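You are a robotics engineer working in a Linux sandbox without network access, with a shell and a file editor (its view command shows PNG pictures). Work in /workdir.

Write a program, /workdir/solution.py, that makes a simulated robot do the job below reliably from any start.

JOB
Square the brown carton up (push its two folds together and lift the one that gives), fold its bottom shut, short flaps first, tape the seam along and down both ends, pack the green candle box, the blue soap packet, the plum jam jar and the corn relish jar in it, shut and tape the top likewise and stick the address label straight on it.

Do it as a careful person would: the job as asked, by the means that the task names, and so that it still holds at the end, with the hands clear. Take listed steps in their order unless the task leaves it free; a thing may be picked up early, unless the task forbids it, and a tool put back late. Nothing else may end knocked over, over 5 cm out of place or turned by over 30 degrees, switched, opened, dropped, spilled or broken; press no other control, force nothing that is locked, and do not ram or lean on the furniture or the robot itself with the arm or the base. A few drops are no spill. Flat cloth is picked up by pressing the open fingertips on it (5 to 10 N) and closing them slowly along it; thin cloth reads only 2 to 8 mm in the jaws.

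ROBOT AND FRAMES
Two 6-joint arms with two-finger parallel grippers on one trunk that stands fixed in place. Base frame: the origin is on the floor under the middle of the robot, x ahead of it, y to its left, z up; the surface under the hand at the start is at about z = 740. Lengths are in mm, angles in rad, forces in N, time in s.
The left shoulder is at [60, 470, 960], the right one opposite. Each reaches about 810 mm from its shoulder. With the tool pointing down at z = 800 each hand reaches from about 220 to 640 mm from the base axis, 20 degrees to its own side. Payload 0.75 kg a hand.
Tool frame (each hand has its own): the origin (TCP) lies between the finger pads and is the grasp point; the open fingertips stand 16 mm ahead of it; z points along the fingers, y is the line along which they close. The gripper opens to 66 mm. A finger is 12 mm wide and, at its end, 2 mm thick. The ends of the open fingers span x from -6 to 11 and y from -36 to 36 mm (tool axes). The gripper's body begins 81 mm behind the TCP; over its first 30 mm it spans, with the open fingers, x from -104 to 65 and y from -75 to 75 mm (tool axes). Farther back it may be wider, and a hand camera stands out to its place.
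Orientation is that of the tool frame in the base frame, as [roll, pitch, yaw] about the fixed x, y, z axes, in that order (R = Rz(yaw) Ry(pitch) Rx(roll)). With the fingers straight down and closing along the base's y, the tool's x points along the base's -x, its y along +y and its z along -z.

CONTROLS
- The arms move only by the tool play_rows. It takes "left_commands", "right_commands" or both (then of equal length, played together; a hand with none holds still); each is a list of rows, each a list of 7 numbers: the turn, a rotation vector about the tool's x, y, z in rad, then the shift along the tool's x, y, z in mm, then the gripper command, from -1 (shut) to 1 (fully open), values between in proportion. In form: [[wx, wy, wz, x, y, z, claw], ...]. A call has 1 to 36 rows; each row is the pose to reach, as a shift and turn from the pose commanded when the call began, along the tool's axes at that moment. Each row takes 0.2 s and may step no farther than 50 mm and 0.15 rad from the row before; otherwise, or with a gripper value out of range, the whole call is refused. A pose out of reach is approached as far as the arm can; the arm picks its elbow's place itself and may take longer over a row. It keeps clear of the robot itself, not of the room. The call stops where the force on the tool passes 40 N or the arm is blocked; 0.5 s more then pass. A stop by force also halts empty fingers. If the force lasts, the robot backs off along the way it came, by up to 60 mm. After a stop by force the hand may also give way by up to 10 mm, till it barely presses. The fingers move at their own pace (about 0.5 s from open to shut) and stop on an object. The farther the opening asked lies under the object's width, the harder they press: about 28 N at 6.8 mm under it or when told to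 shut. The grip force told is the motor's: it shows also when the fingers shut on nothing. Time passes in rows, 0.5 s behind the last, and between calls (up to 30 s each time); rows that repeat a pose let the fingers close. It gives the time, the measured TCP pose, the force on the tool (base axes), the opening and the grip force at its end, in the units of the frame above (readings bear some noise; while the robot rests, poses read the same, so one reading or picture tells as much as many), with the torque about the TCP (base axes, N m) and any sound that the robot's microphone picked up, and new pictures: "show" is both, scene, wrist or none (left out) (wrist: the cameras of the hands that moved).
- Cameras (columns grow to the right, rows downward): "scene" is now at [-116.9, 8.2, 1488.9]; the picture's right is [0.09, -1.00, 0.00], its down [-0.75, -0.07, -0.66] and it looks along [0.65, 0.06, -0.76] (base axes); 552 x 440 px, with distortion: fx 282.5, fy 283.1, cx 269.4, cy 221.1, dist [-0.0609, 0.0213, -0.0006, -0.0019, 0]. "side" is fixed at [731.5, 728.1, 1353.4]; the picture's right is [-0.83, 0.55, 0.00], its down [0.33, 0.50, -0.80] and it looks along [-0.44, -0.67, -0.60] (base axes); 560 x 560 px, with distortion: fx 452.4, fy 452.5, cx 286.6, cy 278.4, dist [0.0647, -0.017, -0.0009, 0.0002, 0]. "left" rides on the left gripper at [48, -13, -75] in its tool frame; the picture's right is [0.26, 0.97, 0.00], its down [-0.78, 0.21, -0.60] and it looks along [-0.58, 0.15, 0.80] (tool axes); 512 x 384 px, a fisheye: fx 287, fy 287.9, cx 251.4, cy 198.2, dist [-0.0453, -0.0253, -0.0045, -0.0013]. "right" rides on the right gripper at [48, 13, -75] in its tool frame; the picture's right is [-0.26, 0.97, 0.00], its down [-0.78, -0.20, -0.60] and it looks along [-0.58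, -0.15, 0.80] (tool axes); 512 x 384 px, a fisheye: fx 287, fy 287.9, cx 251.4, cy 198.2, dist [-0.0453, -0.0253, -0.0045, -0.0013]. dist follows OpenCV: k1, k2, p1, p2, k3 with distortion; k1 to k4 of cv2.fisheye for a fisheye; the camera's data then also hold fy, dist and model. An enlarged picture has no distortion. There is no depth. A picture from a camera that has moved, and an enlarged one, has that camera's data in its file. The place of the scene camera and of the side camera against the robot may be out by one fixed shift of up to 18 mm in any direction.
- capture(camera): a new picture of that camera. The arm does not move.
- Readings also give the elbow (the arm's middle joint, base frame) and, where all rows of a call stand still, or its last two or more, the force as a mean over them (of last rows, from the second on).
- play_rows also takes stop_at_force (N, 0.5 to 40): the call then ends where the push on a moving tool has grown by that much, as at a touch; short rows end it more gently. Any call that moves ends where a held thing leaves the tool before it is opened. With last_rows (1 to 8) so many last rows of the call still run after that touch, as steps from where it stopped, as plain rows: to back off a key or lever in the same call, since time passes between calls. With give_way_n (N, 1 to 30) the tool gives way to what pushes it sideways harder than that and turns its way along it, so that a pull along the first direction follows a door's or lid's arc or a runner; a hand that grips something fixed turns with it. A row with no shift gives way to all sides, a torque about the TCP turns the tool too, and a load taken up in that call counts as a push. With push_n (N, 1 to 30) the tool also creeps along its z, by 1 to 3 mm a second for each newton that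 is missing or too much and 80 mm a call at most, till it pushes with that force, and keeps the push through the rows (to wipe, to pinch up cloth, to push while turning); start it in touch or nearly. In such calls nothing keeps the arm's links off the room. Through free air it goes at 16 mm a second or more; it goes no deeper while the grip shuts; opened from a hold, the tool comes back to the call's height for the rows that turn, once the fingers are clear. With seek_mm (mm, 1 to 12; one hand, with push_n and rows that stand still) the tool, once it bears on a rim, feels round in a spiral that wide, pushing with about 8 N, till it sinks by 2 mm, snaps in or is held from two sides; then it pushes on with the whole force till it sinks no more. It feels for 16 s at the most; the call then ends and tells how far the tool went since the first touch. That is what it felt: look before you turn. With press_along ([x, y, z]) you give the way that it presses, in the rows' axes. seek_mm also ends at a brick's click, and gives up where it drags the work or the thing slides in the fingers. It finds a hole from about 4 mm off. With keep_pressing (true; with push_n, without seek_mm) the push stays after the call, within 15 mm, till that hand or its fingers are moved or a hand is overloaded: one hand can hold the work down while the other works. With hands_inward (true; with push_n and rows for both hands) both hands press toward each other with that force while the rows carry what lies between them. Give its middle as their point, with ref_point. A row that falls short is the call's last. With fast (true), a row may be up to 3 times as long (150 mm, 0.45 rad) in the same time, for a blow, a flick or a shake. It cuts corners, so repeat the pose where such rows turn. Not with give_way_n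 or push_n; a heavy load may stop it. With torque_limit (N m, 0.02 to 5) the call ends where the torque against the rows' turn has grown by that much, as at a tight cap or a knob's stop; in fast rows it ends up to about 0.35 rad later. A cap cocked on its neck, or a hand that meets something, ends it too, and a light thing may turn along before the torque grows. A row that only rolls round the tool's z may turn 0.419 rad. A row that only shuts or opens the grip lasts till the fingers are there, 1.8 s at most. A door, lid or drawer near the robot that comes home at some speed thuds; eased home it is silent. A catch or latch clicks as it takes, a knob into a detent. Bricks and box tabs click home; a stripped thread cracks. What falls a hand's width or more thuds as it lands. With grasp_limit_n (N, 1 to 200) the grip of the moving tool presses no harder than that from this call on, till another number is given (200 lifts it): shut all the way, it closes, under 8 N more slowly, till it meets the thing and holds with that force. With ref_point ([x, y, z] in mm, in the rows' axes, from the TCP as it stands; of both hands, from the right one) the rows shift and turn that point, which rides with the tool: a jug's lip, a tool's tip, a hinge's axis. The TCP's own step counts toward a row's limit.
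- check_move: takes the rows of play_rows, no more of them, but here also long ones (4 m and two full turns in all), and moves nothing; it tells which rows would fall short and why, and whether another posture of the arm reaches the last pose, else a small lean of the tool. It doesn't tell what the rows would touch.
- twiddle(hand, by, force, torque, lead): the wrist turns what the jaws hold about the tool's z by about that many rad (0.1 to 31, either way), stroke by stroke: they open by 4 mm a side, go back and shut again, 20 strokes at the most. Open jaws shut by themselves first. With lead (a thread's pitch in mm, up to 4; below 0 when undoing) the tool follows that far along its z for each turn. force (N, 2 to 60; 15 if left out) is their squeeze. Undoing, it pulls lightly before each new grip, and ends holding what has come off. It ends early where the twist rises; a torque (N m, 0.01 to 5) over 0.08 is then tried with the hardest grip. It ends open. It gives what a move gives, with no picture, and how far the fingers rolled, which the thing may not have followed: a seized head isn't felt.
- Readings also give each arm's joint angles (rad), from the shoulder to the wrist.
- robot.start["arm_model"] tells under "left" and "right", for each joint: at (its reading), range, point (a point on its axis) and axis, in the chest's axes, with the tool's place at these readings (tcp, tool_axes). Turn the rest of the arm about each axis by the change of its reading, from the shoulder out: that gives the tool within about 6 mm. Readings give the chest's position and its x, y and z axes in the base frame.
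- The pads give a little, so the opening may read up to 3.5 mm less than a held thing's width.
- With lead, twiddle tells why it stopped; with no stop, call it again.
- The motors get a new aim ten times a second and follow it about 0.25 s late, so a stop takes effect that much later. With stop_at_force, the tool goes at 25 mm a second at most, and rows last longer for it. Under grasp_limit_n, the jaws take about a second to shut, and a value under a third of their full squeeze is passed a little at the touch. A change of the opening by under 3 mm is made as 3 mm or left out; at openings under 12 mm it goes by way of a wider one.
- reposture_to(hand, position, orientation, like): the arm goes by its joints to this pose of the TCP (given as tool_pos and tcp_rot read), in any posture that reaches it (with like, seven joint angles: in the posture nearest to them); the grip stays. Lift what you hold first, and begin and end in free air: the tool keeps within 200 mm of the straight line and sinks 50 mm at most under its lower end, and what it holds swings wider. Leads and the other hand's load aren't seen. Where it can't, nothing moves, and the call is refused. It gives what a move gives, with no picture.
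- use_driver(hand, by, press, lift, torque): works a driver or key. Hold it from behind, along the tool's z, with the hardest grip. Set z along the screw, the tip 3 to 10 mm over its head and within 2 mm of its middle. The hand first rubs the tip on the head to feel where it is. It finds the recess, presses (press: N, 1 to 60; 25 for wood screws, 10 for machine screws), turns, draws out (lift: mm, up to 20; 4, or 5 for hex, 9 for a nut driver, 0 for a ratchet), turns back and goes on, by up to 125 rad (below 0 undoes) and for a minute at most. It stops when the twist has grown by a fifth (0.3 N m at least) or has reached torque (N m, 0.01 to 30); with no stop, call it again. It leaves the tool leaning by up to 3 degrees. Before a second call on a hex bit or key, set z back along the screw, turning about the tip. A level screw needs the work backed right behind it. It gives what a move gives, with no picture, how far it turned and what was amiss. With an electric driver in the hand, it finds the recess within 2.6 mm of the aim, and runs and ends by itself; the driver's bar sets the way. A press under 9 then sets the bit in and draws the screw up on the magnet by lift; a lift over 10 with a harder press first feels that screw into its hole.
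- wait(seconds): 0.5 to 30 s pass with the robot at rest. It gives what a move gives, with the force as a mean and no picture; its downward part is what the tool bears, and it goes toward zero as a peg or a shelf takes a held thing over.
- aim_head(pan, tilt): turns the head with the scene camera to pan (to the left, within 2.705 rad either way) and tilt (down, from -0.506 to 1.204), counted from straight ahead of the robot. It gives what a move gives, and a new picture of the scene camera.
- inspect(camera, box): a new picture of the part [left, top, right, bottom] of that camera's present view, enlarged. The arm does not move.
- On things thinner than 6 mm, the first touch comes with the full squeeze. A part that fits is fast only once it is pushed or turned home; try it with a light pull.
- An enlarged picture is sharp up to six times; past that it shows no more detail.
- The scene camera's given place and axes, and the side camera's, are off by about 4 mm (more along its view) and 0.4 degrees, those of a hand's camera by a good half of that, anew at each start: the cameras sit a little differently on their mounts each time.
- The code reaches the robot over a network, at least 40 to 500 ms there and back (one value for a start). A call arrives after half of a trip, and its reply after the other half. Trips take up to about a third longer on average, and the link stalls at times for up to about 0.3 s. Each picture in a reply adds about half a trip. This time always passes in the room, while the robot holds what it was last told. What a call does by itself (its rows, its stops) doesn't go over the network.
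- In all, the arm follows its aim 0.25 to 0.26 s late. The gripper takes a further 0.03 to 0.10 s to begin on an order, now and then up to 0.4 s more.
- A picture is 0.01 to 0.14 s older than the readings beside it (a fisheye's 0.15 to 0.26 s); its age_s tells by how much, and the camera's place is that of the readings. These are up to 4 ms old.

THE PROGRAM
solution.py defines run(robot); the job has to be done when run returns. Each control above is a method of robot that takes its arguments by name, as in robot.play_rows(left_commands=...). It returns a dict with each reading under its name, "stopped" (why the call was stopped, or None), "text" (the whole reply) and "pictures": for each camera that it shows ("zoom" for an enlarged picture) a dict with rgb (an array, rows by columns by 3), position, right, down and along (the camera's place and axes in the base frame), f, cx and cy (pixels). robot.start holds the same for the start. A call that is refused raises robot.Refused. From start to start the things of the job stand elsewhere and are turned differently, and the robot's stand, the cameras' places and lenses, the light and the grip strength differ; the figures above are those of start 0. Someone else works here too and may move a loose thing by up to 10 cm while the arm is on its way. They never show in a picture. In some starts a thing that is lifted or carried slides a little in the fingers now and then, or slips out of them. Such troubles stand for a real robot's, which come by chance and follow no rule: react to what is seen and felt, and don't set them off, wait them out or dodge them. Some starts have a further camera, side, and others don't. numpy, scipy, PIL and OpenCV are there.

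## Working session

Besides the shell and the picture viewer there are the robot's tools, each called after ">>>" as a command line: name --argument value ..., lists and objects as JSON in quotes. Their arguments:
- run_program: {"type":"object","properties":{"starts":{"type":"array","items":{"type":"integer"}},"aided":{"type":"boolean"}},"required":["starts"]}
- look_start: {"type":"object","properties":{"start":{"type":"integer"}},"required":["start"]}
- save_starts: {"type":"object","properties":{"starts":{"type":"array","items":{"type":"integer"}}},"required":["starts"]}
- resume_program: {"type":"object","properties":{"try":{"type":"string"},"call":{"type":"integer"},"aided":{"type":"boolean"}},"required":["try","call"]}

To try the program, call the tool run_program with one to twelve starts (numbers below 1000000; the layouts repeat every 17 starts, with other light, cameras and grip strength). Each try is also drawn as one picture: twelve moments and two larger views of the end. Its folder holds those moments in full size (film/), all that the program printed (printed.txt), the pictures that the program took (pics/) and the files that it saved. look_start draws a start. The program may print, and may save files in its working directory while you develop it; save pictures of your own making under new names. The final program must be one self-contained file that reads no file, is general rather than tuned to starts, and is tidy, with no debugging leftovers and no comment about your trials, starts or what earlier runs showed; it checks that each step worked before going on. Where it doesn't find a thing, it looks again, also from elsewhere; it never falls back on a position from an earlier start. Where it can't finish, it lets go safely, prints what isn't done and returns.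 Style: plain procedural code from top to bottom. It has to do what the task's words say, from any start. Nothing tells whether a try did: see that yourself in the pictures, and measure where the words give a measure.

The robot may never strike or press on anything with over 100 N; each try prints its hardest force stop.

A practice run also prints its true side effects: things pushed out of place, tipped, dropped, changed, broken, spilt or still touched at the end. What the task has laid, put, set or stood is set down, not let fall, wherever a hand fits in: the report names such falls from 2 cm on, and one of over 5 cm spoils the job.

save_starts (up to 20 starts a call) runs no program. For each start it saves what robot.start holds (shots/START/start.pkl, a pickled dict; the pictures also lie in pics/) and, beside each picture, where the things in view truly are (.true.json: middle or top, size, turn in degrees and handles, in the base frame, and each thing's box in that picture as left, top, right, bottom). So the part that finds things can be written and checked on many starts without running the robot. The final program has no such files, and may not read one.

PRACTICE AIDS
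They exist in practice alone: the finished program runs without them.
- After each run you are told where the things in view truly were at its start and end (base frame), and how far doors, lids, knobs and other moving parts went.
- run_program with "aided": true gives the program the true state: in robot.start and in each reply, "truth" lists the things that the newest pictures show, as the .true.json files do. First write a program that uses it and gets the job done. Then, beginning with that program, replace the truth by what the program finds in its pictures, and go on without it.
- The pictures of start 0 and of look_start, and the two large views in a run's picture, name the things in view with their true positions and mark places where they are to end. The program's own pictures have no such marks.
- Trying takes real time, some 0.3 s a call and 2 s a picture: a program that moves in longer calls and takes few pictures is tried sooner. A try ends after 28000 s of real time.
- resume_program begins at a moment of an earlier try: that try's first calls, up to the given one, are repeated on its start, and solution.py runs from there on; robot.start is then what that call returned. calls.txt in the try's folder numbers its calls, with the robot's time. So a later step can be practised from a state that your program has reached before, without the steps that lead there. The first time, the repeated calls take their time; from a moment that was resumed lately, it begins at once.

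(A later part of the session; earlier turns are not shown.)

```bash
cd /workdir && ls && wc -l *.py
```

```text
dry.py
e1.py
e2.py
e3.py
e4.py
e5.py
e6.py
e7.py
job.py
kin.py
lib0.py
lib1.py
lib2.py
mk.py
pics
runs
shots
solution.py
start0
tmp
vis.py
   53 dry.py
   25 e1.py
   35 e2.py
    8 e3.py
   14 e4.py
   10 e5.py
   22 e6.py
   26 e7.py
   37 job.py
   21 kin.py
   25 lib0.py
  114 lib1.py
  324 lib2.py
   11 mk.py
  352 solution.py
   26 vis.py
 1103 total
```

```bash
cd /workdir && cat lib2.py
```

```text
import numpy as np, cv2, time, pickle, base64
from scipy.spatial.transform import Rotation as Rot
np.set_printoptions(precision=1,suppress=True,linewidth=160)
HANDS=('left','right')
SIDE={'left':1.0,'right':-1.0}
X,Y,Z=np.eye(3)
LIMITS=np.array([[-3.0,3.0],[-1.78,1.19],[0.07,3.07],[-3.0,3.0],[-1.80,2.16],[-3.0,3.0]])
UPPER=np.hypot(59.55,300.0); CRANK=np.arctan2(59.55,300.0)
S={}; ARM={}; W={}
class Trouble(Exception): pass
def unit(v):
    v=np.asarray(v,float); return v/np.linalg.norm(v)
def turn(axis,deg): return Rot.from_rotvec(unit(axis)*np.radians(deg)).as_matrix()
def rpy(r): return Rot.from_euler('xyz',r).as_matrix()
def axes(z,y):
    z=unit(z); y=np.asarray(y,float); y=unit(y-z*(y@z)); return np.column_stack([np.cross(y,z),y,z])
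def axes_x(z,x): return axes(z,np.cross(z,x))
def Rz(a): c,s=np.cos(a),np.sin(a); return np.array([[c,-s,0],[s,c,0],[0,0,1.]])
def Ry(a): c,s=np.cos(a),np.sin(a); return np.array([[c,0,s],[0,1.,0],[-s,0,c]])
def sind(a): return np.sin(np.radians(a))
def cosd(a): return np.cos(np.radians(a))
def shoulder(h): return np.array([60.0,470.0*SIDE[h],960.0])
def fk(h,q):
    s=-SIDE[h]; A=Rz(s*q[0]); F=A@Ry(q[1]+q[2]); R=F@Rz(s*q[3])@Ry(q[4])@Rz(s*q[5])
    return shoulder(h)+A@Ry(q[1])@[59.55,0,300.0]+300.0*F[:,2]+199.7*R[:,2],R
def ik_all(h,p,R):
    s=-SIDE[h]; w=p-199.7*R[:,2]-shoulder(h); d=np.linalg.norm(w)
    if d>UPPER+299.0 or d<60: return []
    az=np.arctan2(w[1],w[0]); pitch=np.arctan2(np.hypot(w[0],w[1]),w[2])
    a=np.arccos((UPPER**2+d*d-300.0**2)/(2*UPPER*d)); b=np.arccos((300.0**2+d*d-UPPER**2)/(600.0*d))
    q1=pitch-a-CRANK; q2=pitch+b-q1
    W=(Rz(az)@Ry(q1+q2)).T@R; out=[]
    for sg in (1,-1):
        q4=sg*np.arccos(np.clip(W[2,2],-1,1))
        out.append(np.array([s*az,q1,q2,s*np.arctan2(sg*W[1,2],sg*W[0,2]),q4,s*np.arctan2(sg*W[2,1],-sg*W[2,0])]))
    return out
def margin(q): return min((q-LIMITS[:,0]).min(),(LIMITS[:,1]-q).min())
def ik(h,p,R,near):
    c=[q for q in ik_all(h,np.asarray(p,float),R) if margin(q)>0]
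    return min(c,key=lambda q:np.abs(q-near).sum()) if c else None
def joints(h): return np.delete(np.array(S['r'][h+'_joint angles'],float),2)
def pose(h): return np.array(S['r'][h+'_tool_pos'],float),rpy(S['r'][h+'_tcp_rot'])
def force(h): return np.array(S['r'][h+'_contact_force'],float)
def gap(h): return S['r'][h+'_finger_gap']
def angle(A,B): return np.linalg.norm(Rot.from_matrix(A.T@B).as_rotvec())
def aim(h): return ARM[h]['aim']
def play_of(q):
    r=UPPER*np.sin(q[1]+CRANK)+300*np.sin(q[1]+q[2])
    return np.array([4,11+0.021*r,9.5,4,6,4])/1000, np.array([0,0.07*(r-235),0,0,3,0])/1000
def adopt(h):
    """The commanded pose is the measured one."""
    a=ARM[h]; p,R=pose(h); a['cmd']=(p,R); a['aim']=[p,R,a['aim'][2]]
    q=ik(h,p,R,joints(h)); q=joints(h) if q is None else q
    w,sag=play_of(q); a['q']=q; a['target']=q+a['bias']; a['slack']=np.clip((sag-a['bias'])/w,-1,1)
def init(robot,anchor=False):
    S['robot']=robot; S['r']=robot.start
    for h in HANDS:
        ARM[h]={'aim':[None,None,1.0 if gap(h)>60 else -1.0],'bias':np.zeros(6)}
        adopt(h)
    if 'SAVED' in globals():
        a,w=pickle.loads(base64.b64decode(SAVED)); ARM.update(a); W.update(w)
    keep()
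def keep():
    with open('state.pkl','ab') as f: pickle.dump((S['r']['time'],pickle.dumps((ARM,W))),f)
def reanchor(h):
    p,R=pose(h)
    S['r']=S['robot'].reposture_to(hand=h,position=[float(v) for v in p],orientation=[float(v) for v in S['r'][h+'_tcp_rot']],like=S['r'][h+'_joint angles'])
    adopt(h)
    if not any('measured one' in l for l in extra(S['r'])): ARM[h]['cmd']=(p,R)
def extra(r):
    return [l for l in r['text'].split('\n') if not l.startswith(('time','left_','right_','chest','head pan','left joints','right joints','stops so far'))]
def show(tag='',hands=HANDS):
    r=S['r']
    for h in hands:
        p,R=pose(h)
        print(f"{tag} {h[0]} t={r['time']} p={p} e={p-aim(h)[0]} ae={np.degrees(angle(R,aim(h)[1])):.1f} F={force(h)} gap={gap(h)}/{r[h+'_finger_force']}")
    if extra(r): print('    ',[l[:110] for l in extra(r)[:1]])
def blend(a,b,t):
    return [a[0]+(b[0]-a[0])*t,a[1]@Rot.from_rotvec(Rot.from_matrix(a[1].T@b[1]).as_rotvec()*t).as_matrix(),b[2]]
def divide(seqs,step,ang):
    n=len(next(iter(seqs.values()))); out={h:[] for h in seqs}
    for i in range(1,n):
        m=int(max(1,*[np.ceil(max(np.linalg.norm(s[i][0]-s[i-1][0])/step,angle(s[i][1],s[i-1][1])/ang)-1e-6) for s in seqs.values()]))
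        for h,s in seqs.items(): out[h]+=[blend(s[i-1],s[i],(j+1)/m) for j in range(m)]
    return out
def play(keys,step=25.0,ang=0.11,**kw):
    """keys: {hand: [(p,R,grip), ...]}; None keeps the last value."""
    full={}
    for h in keys:
        seq=[aim(h)]
        for k in keys[h]:
            k=list(k)+[None]*(3-len(k))
            seq.append([seq[-1][i] if k[i] is None else (np.asarray(k[i],float) if i<2 else k[i]) for i in range(3)])
        full[h]=seq
    n=max(len(s) for s in full.values())
    for h in full: full[h]+=[full[h][-1]]*(n-len(full[h]))
    want=divide(full,step,ang); cmds={}; new={}
    for h in want:
        a=dict(ARM[h]); cmds[h]=[[*a['cmd'],a['aim'][2]]]
        for p,R,g in want[h]:
            q=ik(h,p,R,a['q'])
            if q is None or np.abs(q-a['q']).max()>0.7: raise Trouble(f'{h} hand cannot reach {p} z={R[:,2].round(2).tolist()} from {a["q"].round(2).tolist()} {None if q is None else q.round(2).tolist()}')
            t=q+a['bias']; a['slack']=np.clip(a['slack']+(t-a['target'])/0.001,-1,1); a['target']=t; a['q']=q
            w,sag=play_of(q); cmds[h].append([*fk(h,t+w*a['slack']-sag),g])
        a['aim']=want[h][-1]; new[h]=a
    path=divide(cmds,49.0,0.148)
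    N=len(next(iter(path.values()))); size=int(np.ceil(N/np.ceil(N/36)))
    pic=kw.pop('show',None)
    for h in new: ARM[h]=new[h]
    for i in range(0,N,size):
        args=dict(kw)
        if pic and i+size>=N: args['show']=pic
        for h in path:
            p0,R0=ARM[h]['cmd']
            args[h+'_commands']=[[float(v) for v in (*Rot.from_matrix(R0.T@R).as_rotvec(),*(R0.T@(p-p0)),g)] for p,R,g in path[h][i:i+size]]
        r=S['r']=S['robot'].play_rows(**args)
        for h in path:
            ARM[h]['cmd']=tuple(path[h][i:i+size][-1][:2])
            if r['stopped'] and "row's line" in r['stopped']:
                k=i+int(r['stopped'].split('row ')[1].split()[0].strip(':'))-1
                a,b=(path[h][k-1] if k else cmds[h][0]),path[h][k]
                d=b[0]-a[0]; t=(pose(h)[0]-a[0])@d/max(d@d,1e-6)
                slack=ARM[h]['slack']; adopt(h); ARM[h]['cmd']=(a[0]+t*d,blend(a,b,np.clip(t,0,1))[1])
            elif r['stopped'] or 'push_n' in kw or 'give_way_n' in kw or h+' hand out of reach' in r['text']: adopt(h)
        if r['stopped'] or 'out of reach' in r['text']: print('!!',r['time'],[l[:260] for l in extra(r)[:2]])
        if r['stopped'] and 'held thing' in r['stopped'] and not ARM['left'].get('holds') and not ARM['right'].get('holds'):
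            k=(i+int(r['stopped'].split('row ')[1].split()[0].strip(':'))-1)*len(want[h])//N
            return play({h:want[h][k:] for h in want},step,ang,**kw)
        if r['stopped'] or 'out of reach' in r['text']: break
    keep()
    return r
def go(h,p=None,R=None,g=None,**kw): return play({h:[(p,R,g)]},**kw)
def settle(hands,tol=1.2,n=3):
    for _ in range(n):
        todo=[h for h in hands if np.linalg.norm(pose(h)[0]-aim(h)[0])>tol or angle(pose(h)[1],aim(h)[1])>0.02]
        if not todo: return
        for h in todo:
            q=ik(h,*pose(h),joints(h)); q=joints(h) if q is None else q
            e=ARM[h]['q']-q; e[np.abs(e)<0.0015]=0
            ARM[h]['bias']=np.clip(ARM[h]['bias']+0.8*e,-0.04,0.04)
        play({h:[(None,)] for h in todo})
def joint_keys(h,p,R,g=None,near=None):
    q0=ARM[h]['q']; q1=ik(h,p,R,q0 if near is None else near)
    if q1 is None: raise Trouble(f'no ik {h} {p} {R}')
    n=int(np.ceil(np.abs(q1-q0).max()/0.08))+1
    return [(*fk(h,q0+(q1-q0)*(i+1)/n),g) for i in range(n)]
def swing(h,p,R,g=None,near=None,**kw):
    kw.setdefault('step',45); kw.setdefault('ang',0.14)
    return play({h:joint_keys(h,p,R,g,near)},**kw)
def proj(pic,P):
    d=np.asarray(P,float)-pic['position']; x,y,z=d@pic['right'],d@pic['down'],d@pic['along']
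    if pic.get('model')=='fisheye':
        r=np.hypot(x,y); t=np.arctan2(r,z); k=pic['dist']; td=t*(1+k[0]*t**2+k[1]*t**4+k[2]*t**6+k[3]*t**8)
        return np.array([pic['cx']+pic['f']*td*x/r,pic['cy']+pic['fy']*td*y/r])
    return np.array([pic['cx']+pic['f']*x/z,pic['cy']+pic.get('fy',pic['f'])*y/z])
def zoom(cam,P,w,pic=None):
    pic=pic or S['robot'].start['pictures'].get(cam) or S['robot'].capture(camera=cam)['pictures'][cam]
    u=proj(pic,P); H,W=pic['rgb'].shape[:2]; k=H/W
    return S['robot'].inspect(camera=cam,box=[int(max(0,u[0]-w)),int(max(0,u[1]-w*k)),int(min(W-1,u[0]+w)),int(min(H-1,u[1]+w*k))])
def truth(r): return {t['name']:t for t in r.get('truth',[])}
def carton_truth(r,tag=''):
    T=truth(r); s=''
    for n,t in sorted(T.items()):
        if n=='brown carton': s=f"c={t['centre']} yaw={t['yaw']} tilt={t['tilt']} z={t['foot_top_z']} "+s
        elif n.startswith('brown carton') and 'now' in t: s+=' '+''.join(w[0] for w in n.split()[2:])+f"={t['now']:.0f}"
    print(tag,'TRUTH',s)
def tip(P,R): return P-16*R[:,2]
def lag(h,d): return (aim(h)[0]-pose(h)[0])@d
def feel(hands,d,reach,step=3.0,limit=2.5):
    """Step along d till each hand trails its aim by limit more than at first."""
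    base={h:lag(h,d) for h in hands}; todo=list(hands); out={}
    for i in range(int(reach/step)):
        play({h:[(aim(h)[0]+step*d,)] for h in todo})
        for h in list(todo):

            if lag(h,d)-base[h]>limit: todo.remove(h); out[h]=pose(h)
        if not todo: return out
    raise Trouble('nothing felt')
def edge(P,R): return P-R@[11,0,16]
def thing(r,name,tag=''):
    t=truth(r).get(name)
    print(tag,name,None if t is None else {k:t[k] for k in ('centre','yaw','tilt','foot_top_z','handles') if k in t})
    return t
ROLLER=np.array([141,-50.5,0.]); GRIP=np.array([-50,-17,-4.]); RT=np.diag([-1.,1,-1])
_c=np.array([[cosd(a),sind(a),0] for a in range(0,360,10)])
HULL=np.vstack([ROLLER+12*_c+[0,0,z] for z in (-28,26)]+[[32,8,z]+54*_c for z in (-24,24)]+[[[-35,-35,-29],[-35,10,-29]]])
def gunR(psi,th,rho): return turn(Z,psi)@turn(Y,th)@turn(X,rho)
def gun_key(P,G,g=None): return (P+G@(GRIP-ROLLER),G@RT,g)
def on_nose(P,G,dz=0):
    P=P.copy(); P[2]=740+dz-((HULL-ROLLER)@G.T)[:,2].min(); return gun_key(P,G)
def gun_truth(r,tag=''):
    t=truth(r).get('red tape gun')
    if t is None: print(tag,'no gun'); return
    p,R=pose('left'); G=R@RT
    print(tag,'gun in hand: centre',G.T@(np.array(t['centre'])-p)+GRIP,'handle',G.T@(np.array(t['handles'][0])-p)+GRIP-[-93.3,-17.2,0],t['tilt'],t['foot_top_z'],'gap',gap('left'),'Tq',(G.T@S['r']['left_wrist_torque']).round(2).tolist())
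TIP=np.array([5,0,16.])
def at(P,R,g=None): return (P-R@TIP,R,g)
def leaning(d,deg,flip=1):
    """Fingers down, their tips leaning toward d by deg; the camera's side faces d (flip=-1: away)."""
    return axes_x(-Z*cosd(deg)+d*sind(deg),flip*(d*cosd(deg)+Z*sind(deg)))
def swing2(goals,**kw):
    q0={h:ARM[h]['q'] for h in goals}; q1={}
    for h,k in goals.items():
        q1[h]=ik(h,k[0],k[1],k[3] if len(k)>3 else q0[h])
        if q1[h] is None: raise Trouble(f'no ik {h} {k[0]} {k[1]}')
    n=int(np.ceil(max(np.abs(q1[h]-q0[h]).max() for h in goals)/0.08))+1
    kw.setdefault('step',45); kw.setdefault('ang',0.14)
    return play({h:[(*fk(h,q0[h]+(q1[h]-q0[h])*(i+1)/n),goals[h][2]) for i in range(n)] for h in goals},**kw)
def look(P,w=150,tag='',cam='side'):
    r=zoom(cam,P,w,W.get(cam)); carton_truth(r,tag)
    T=truth(r); print('     ',{n[13:]:t['centre'] for n,t in T.items() if n.endswith('wall')})
    return r
def both(seq,**kw): return play({h:[k[h] for k in seq] for h in seq[0]},**kw)
def finger(P,R,w,side): return (P-R@[2,side*(w/2+1),16],R,w/33-1)
def vee(T1,T2,x,z):
    """Fingertips at T1 and T2, tool x as given, pointing roughly along z; returns the key."""
    y=unit(T2-T1); y=y*np.sign(np.cross(x,y)@z); R=axes(np.cross(x,y),y); return ((T1+T2)/2-R@[2,0,16],R,min(1,np.linalg.norm(T2-T1)/33-1))
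def parts(r): return {n[13:]:np.array(t['centre']) for n,t in truth(r).items() if n.startswith('brown carton')}
def look(P,w=150,tag='',cam='side'):
    r=zoom(cam,P,w,W.get(cam)); carton_truth(r,tag); W['truth']=list({**{t['name']:t for t in W.get('truth',[])},**truth(r)}.values()); keep(); return r
def hand_balls(w):
    B=[]
    for s in (1,-1):
        for x,y,z,r in ((-3,2,13,3),(8,2,13,3),(-5,4,0,6),(9,4,0,6),(-10,7,-20,8),(11,7,-20,8),(-17,13,-42,10),(13,13,-42,10),(0,12,-62,16)): B.append((x,s*(w/2+y),z,r))
        B+=[(x,s*y,-87,14) for x in (-10,10) for y in (12,37,62)]
    return np.array(B+[(49,0,-75,16),(-45,0,-110,15),(-76,0,-103,25),(-100,0,-103,25),(0,0,-122,33),(0,0,-160,33),(0,0,-200,33)],float)
def arm_balls(h,Q,w):
    """Centres (n,m,3) and radii (m) of the balls that stand for an arm in the postures Q."""
    Q=np.atleast_2d(Q); s=-SIDE[h]
    A=Rot.from_euler('ZY',np.c_[s*Q[:,0],Q[:,1]]); F=Rot.from_euler('ZY',np.c_[s*Q[:,0],Q[:,1]+Q[:,2]])
    R=(F*Rot.from_euler('ZYZ',np.c_[s*Q[:,3],Q[:,4],s*Q[:,5]])).as_matrix()
    elbow=shoulder(h)+A.apply([59.55,0,300]); wrist=elbow+F.apply([0,0,300]); H=hand_balls(w)
    if ARM[h].get('load') is not None: H=np.vstack([H,ARM[h]['load']])
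    P=wrist[:,None]+np.einsum('nij,mj->nmi',R,H[:,:3]+[0,0,199.7])
    t=np.arange(1,7)[None,:,None]/6
    return np.concatenate([P,wrist[:,None]*(1-t)+elbow[:,None]*t,elbow[:,None]*(1-t[:,:3])+shoulder(h)*t[:,:3]],1),np.r_[H[:,3],[40,40,28,28,30,40],[35]*3]
def block(c,size,R=np.eye(3)): return (np.asarray(c,float),np.asarray(size,float)/2,R)
ROOM={'table':block([500,0,640],[2000,3000,200]),'plate':block([-20,0,790],[400,1400,130])}
def width(h): return 33*(1+aim(h)[2])
def clearance(h,Q,w,skip=(),why=False):
    P,r=arm_balls(h,Q,w); out={}
    for n,(c,half,R) in {**ROOM,**W.get('things',{})}.items():
        if n.startswith(tuple(skip)): continue
        d=np.abs((P-c)@R)-half; out[n]=(np.linalg.norm(np.maximum(d,0),axis=2)+np.minimum(d.max(2),0)-r).min(1)
    o=HANDS[h=='left']
    if 'arm' not in skip:
        P2,r2=arm_balls(o,ARM[o]['q'],width(o)); out['arm']=(np.linalg.norm(P[:,:,None]-P2,axis=3)-r[:,None]-r2).min((1,2))-10
    if why: return {n:round(v.min()) for n,v in out.items() if v.min()<25}
    return np.min(list(out.values()),0)
def trace(h,keys,q):
    """The postures along keys from the posture q on, or None where the arm can't follow."""
    out=[q]
    for k in divide({h:[list(k) for k in keys]},30,0.12)[h] if len(keys)>1 else []:
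        q=ik(h,k[0],k[1],out[-1])
        if q is None or np.abs(q-out[-1]).max()>0.6: return None
        out.append(q)
    return np.array(out)
def posture(h,keys):
    """The posture at the first key from which the arm follows all keys best."""
    found=[Q for Q in (trace(h,keys,q) for q in ik_all(h,*keys[0][:2]) if margin(q)>0) if Q is not None]
    if not found: return None
    return max(found,key=lambda Q:min(0.15,min(margin(q) for q in Q))-0.005*np.abs(Q[0]-ARM[h]['q']).sum())
def travel(h,keys,again=2,**kw):
    """Go round the things to the first of keys."""
    Q=ARM[h].get('next')
    if Q is None or np.linalg.norm(fk(h,Q[0])[0]-keys[0][0])>0.5: Q=posture(h,keys)
    if Q is None: raise Trouble(f'the {h} hand cannot reach {keys[0][0]}')
    ARM[h]['bias']=np.zeros(6); q0,q1=ARM[h]['q'],Q[0]; g=keys[0][2]; w=max(width(h),33*(1+g)); rng=np.random.default_rng(0)
    c0,c1=clearance(h,[q0,q1],w); best=None
    def line(a,b): return np.linspace(a,b,int(np.abs(b-a).max()/0.07)+2)[1:]
    for i in range(400):
        vias=[]
        for t in ([],[0.5],[0.1,0.9])[min(i,1+i%2)]:
            v=q0+(q1-q0)*t+rng.normal(0,min(0.5,0.1+i/300),6)*[0.7,0.6,0.7,1,1,1]-[0,0.15,0,0,0,0]
            vias.append(np.clip(v,LIMITS[:,0]+0.1,LIMITS[:,1]-0.1))
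        nodes=[q0]+vias+[q1]; path=np.vstack([line(a,b) for a,b in zip(nodes,nodes[1:])])
        need=np.minimum(25,np.minimum(c0-2+60*np.abs(path-q0).max(1),c1-2+60*np.abs(path-q1).max(1)))
        short=max(0,(need-clearance(h,path,w)).max()); cost=len(path)+20*short+8*np.abs(np.diff(path[:,3]))[np.abs(path[1:,4])<0.2].sum()
        if best is None or cost<best[0]: best=(cost,short,path)
        if best[1]==0 and (i==0 or i>40): break
    if best[1]>15: raise Trouble(f'no free way for the {h} hand: {clearance(h,best[2],w,why=True)} {c0:.0f} {c1:.0f}')
    r=play({h:[(*fk(h,q),g) for q in best[2]]},step=48,ang=0.14,**kw)
    if np.abs(joints(h)-q1).max()>0.3 and not r['stopped']:
        print('travel again',joints(h).round(2).tolist(),q1.round(2).tolist()); adopt(h)
        if again: return travel(h,keys,again-1,**kw)
    return r
def set_things(T):
    th=W.setdefault('things',{})
    for n in ('green candle box','blue soap packet','plum jam jar','corn relish jar','red tape gun'):
        if n in T: th[n]=block(T[n]['centre'],T[n]['size'],turn(Z,T[n]['yaw']))
    if 'address label' in T:
        t=T['address label']; R=turn(Z,t['yaw']); th['feeder']=block(np.array(t['centre'])+R@[0,14,-37],[120,142,78],R)
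def tube(r=None,tag=''):
    """Standing tube from the truth: centre, long direction u, end wall direction d, angle."""
    T=truth(look(W.get('C',np.array([380,-30,873.])),200,tag)); t=T['brown carton']; y=np.radians(t['yaw']); u=-np.array([np.cos(y),np.sin(y),0]); n=np.cross(u,Z)
    lw=T['brown carton left wall']['now']; d=-u*cosd(lw)+n*sind(lw); C=np.array(t['centre'])+85*d; W['C']=C
    return C,u,d,lw
def flap(C,out,half,zh,r,f,R,along=0):
    P=C+out*half+Z*zh+r*(-out*sind(f)+Z*cosd(f))+2*(out*cosd(f)+Z*sind(f))+along*np.cross(Z,out)
    return (P-R@[2,0,16],R,-1)
def box_block(C,u,size=(244,174,271)): W['things']['carton']=block(C,size,np.column_stack([u,np.cross(Z,u),Z]))
def heading(yaw): return turn(Z,-yaw)@Y
def choose(h,options,skip=('carton',),tell=True):
    """The list of keys that the arm follows with most room to spare."""
    best=None
    for i,keys in enumerate(options):
        for q in ik_all(h,*keys[0][:2]):
            Q=trace(h,keys,q) if margin(q)>0 else None
            if Q is None: continue
            m=min(margin(q) for q in Q); c=clearance(h,Q,33*(1+max(k[2] for k in keys)),skip+('arm',)).min()
            score=min(m,0.2)*50+min(np.abs(Q[:,4]).min(),0.35)*30+min(c,15)-0.25*np.abs(Q[0]-ARM[h]['q']).sum()-0.02*i
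            if best is None or score>best[0]: best=(score,keys,Q,i,m,c)
    if best is None: raise Trouble(f'the {h} hand cannot reach {options[0][0][0]}')
    if tell: print(h,'option',best[3],'margin %.2f clear %.0f q4 %.2f'%(best[4],best[5],np.abs(best[2][:,4]).min()))
    ARM[h]['next']=best[2]; return best[1]
def put(P,R,w,side=0): return (P-R@[2,side*(w/2+1),16],R,w/33-1)
def approach(make,hands=HANDS):
    for attempt in range(3):
        C,u,d,lw=tube(); box_block(C,u,(244+174*abs(cosd(lw)),174,271)); set_things({t['name']:t for t in W['truth']})
        K={h:choose(h,make(h,C,u,lw)) for h in hands}
        for h in hands: travel(h,K[h])
        if np.linalg.norm(tube()[0]-C)<6: settle(hands); return K
        print('MOVED')
    raise Trouble('moved')
```

```bash
cd /workdir && cat e7.py && cat mk.py && cat job.py | head -150
```

```text
def pinch(F,u,up,w,lean,sg):
    n=np.cross(Z,u); return put(F+Z*(112+up),axes(-Z*cosd(lean)-u*sind(lean),sg*n),w)
def push(F,u,lw,inward,high,lean,sg,w=52,l=52):
    d=-u*cosd(lw)+np.cross(u,Z)*sind(lw); o=np.cross(d,Z); P=F-122*u+l*d+o*(2-inward)+Z*(49+high)
    return put(P,leaning(-o,lean,sg),w)
def vfold(C,u,inward,high,rho,w,sg,L=45,lean=55,az=0):
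    m=np.cross(u,Z); z=-u*sind(lean)-Z*cosd(lean); top=-u*cosd(lean)+Z*sind(lean)
    return put(C+u*(123-inward)+Z*(49+high)+(87-L)*m,turn(Z,az)@axes(z,sg*(m*cosd(rho)+top*sind(rho))),w,-sg)
def run(robot):
    init(robot)
    play({h:[(aim(h)[0]-aim(h)[1][:,2]*30,)] for h in HANDS},step=10)
    U=heading(42); D=np.array([365,-10,876.]); G=D+87*np.cross(Z,U)
    def make(h,C,u,lw):
        F=C-87*(-u*cosd(lw)+np.cross(u,Z)*sind(lw))
        if h=='left': return [[pinch(F+30*u,u,60,66,l,sg),pinch(F+30*u,u,0,66,l,sg),pinch(F+30*u,u,0,0,l,sg),pinch(F+30*u,u,0,0,l,sg),pinch(G+30*U,U,0,0,l,sg)] for l in (10,0,20) for sg in (1,-1)]
        return [[push(G,U,lw-5,-25,40,l,sg),push(G,U,lw,0,40,l,sg)]+[push(G,U,90,40*sind(f),40*cosd(f),l,sg) for f in (0,15,30,45,60,75,90,105)] for l in (45,55,35) for sg in (-1,1)]
    K=approach(make)
    play({'left':K['left'][1:]},step=12); show('pinched',['left']); tube()
    for a,b in ((1,3),(3,6),(6,10)):
        play({'right':K['right'][a:b]},step=6); show(f'{b}'); tube()
    play({'left':[(aim('left')[0],None,1),(aim('left')[0]+Z*60,None,1)]}); C,u,d,lw=tube(); box_block(C,u)
    path=[(-25,50,15,66)]+[(r*sind(f),r*cosd(f),15,66) for f,r in ((0,50),(20,50),(45,46),(75,38),(103,35))]+[(35,-8,p,66) for p in (35,55,75,90)]+[(35,-8,90,w) for w in (58,50,42)]+[(10,0,90,50),(-45,2,90,50)]
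    k=choose('left',[[vfold(C,u,*p,sg,az=az) for p in path] for az in (0,-8,8) for sg in (1,-1)]); travel('left',k); settle(['left'])
    for a,b in ((1,6),(6,10),(10,13),(13,15)):
        play({'left':k[a:b]},step=7); show(f'{b}',['left']); tube()
    go('right',aim('right')[0]-aim('right')[1][:,2]*90,step=12); tube()
import sys,pickle,base64,glob
src=open('lib2.py').read()+open(sys.argv[1]).read()
if len(sys.argv)>2:
    d=glob.glob(f'runs/{int(sys.argv[2]):03d}_*')[0]; t=[float(l.split()[1]) for l in open(d+'/calls.txt') if l.split()[0]==sys.argv[3]][0]
    f=open(d+'/state.pkl','rb'); best=None
    while True:
        try: s=pickle.load(f)
        except EOFError: break
        if s[0]<=t+0.06: best=s
    print(d,'state of',best[0],'for',t); src+=f"\nSAVED={base64.b64encode(best[1])!r}\n"
open('solution.py','w').write(src)
def square():
    c,u=W['c'],W['u']; a=np.cross(u,Z)
    L=c+121*u-15*a; Rr=c-291*u-15*a; L[2]=Rr[2]=740
    RL=leaning(-u,22); RR=leaning(u,22)
    play({'left':[(edge(L+10*u+Z*150,RL),RL,-1),(edge(L+10*u+Z*10,RL),)],'right':[(edge(Rr-10*u+Z*150,RR),RR,-1),(edge(Rr-10*u+Z*10,RR),)]},step=35)
    settle(HANDS)
    f=feel(HANDS,-Z,30)
    for h,P in (('left',L),('right',Rr)):
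        p,R=f[h]; P[2]=(p+R@[11,0,16])[2]
    play({'left':[(edge(L+10*u-Z*.5,RL),RL)],'right':[(edge(Rr-10*u+Z*5.5,RR),RR)]})
    d=14
    play({'left':[(edge(L-d*u-Z*.5,RL),RL)],'right':[(edge(Rr+d*u+Z*5.5,RR),RR)]},step=5); show(f'd={d}')
    def keys(t):
        s=170*(1-cosd(t)); k=np.clip((t-55)/45,0,1)
        RL=leaning(-u,22+17*k); dd=d-4*min(1,t/45)
        return (edge(L-(dd+0.5*s)*u+Z*(-0.5+2.7*k+1.5*min(1,t/30)),RL),RL),(edge(Rr+(dd+0.5*s)*u+Z*(170*sind(t)-0.4),RR),RR)
    K=[keys(t) for t in np.linspace(2,96,25)[1:]]
    play({'left':[k[0] for k in K],'right':[k[1] for k in K]},step=14); show('arc')
    W['c']=c-95*u; look(W['c']+Z*50)
    play({'left':[(aim('left')[0]+u*20+Z*10,),(aim('left')[0]+u*25+Z*100,)],'right':[(aim('right')[0]-u*50+Z*10,),(aim('right')[0]-u*130+Z*20,)]},step=14)
    T=truth(look(W['c']+Z*50)); W['c']=np.array(T['brown carton']['centre'])
    yaw=np.radians(T['brown carton']['yaw']); W['u']=-np.array([np.cos(yaw),np.sin(yaw),0]); W['angle']=T['brown carton left wall']['now']
def clamp_keys(C,u,half,tilt,roll,flip=1):
    out={}
    for h in HANDS:
        s=SIDE[h]; R=turn(u,roll)@leaning(-s*u,90-tilt,-flip); out[h]=at(C+s*half*u,R,1)
    return out
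def both(seq,**kw): return play({h:[k[h] for k in seq] for h in HANDS},**kw)
def stand_up():
    u=W['u']; C=W['c']-85*cosd(W['angle'])*u; C[2]=825
    swing2(clamp_keys(C+Z*60,u,160,30,0)); both([clamp_keys(C,u,135,30,0)]); settle(HANDS); show('beside')
    both([clamp_keys(C,u,108,30,0)],step=6); show('clamp'); look(C)
    both([clamp_keys(C+Z*60,u,108,20,0),clamp_keys(C+Z*110,u,108,0,0)],step=12); show('lifted'); look(C+Z*100)
    both([clamp_keys(C+Z*110,u,108,0,r) for r in (30,60,90)],step=12); show('rolled'); look(C+Z*100)
    C[2]=875; both([clamp_keys(C,u,108,0,90)],step=8); show('down'); look(C)
    both([clamp_keys(C,u,135,0,90),clamp_keys(C+Z*80,u,160,0,90)],step=15); look(C)
    W['C']=C
```

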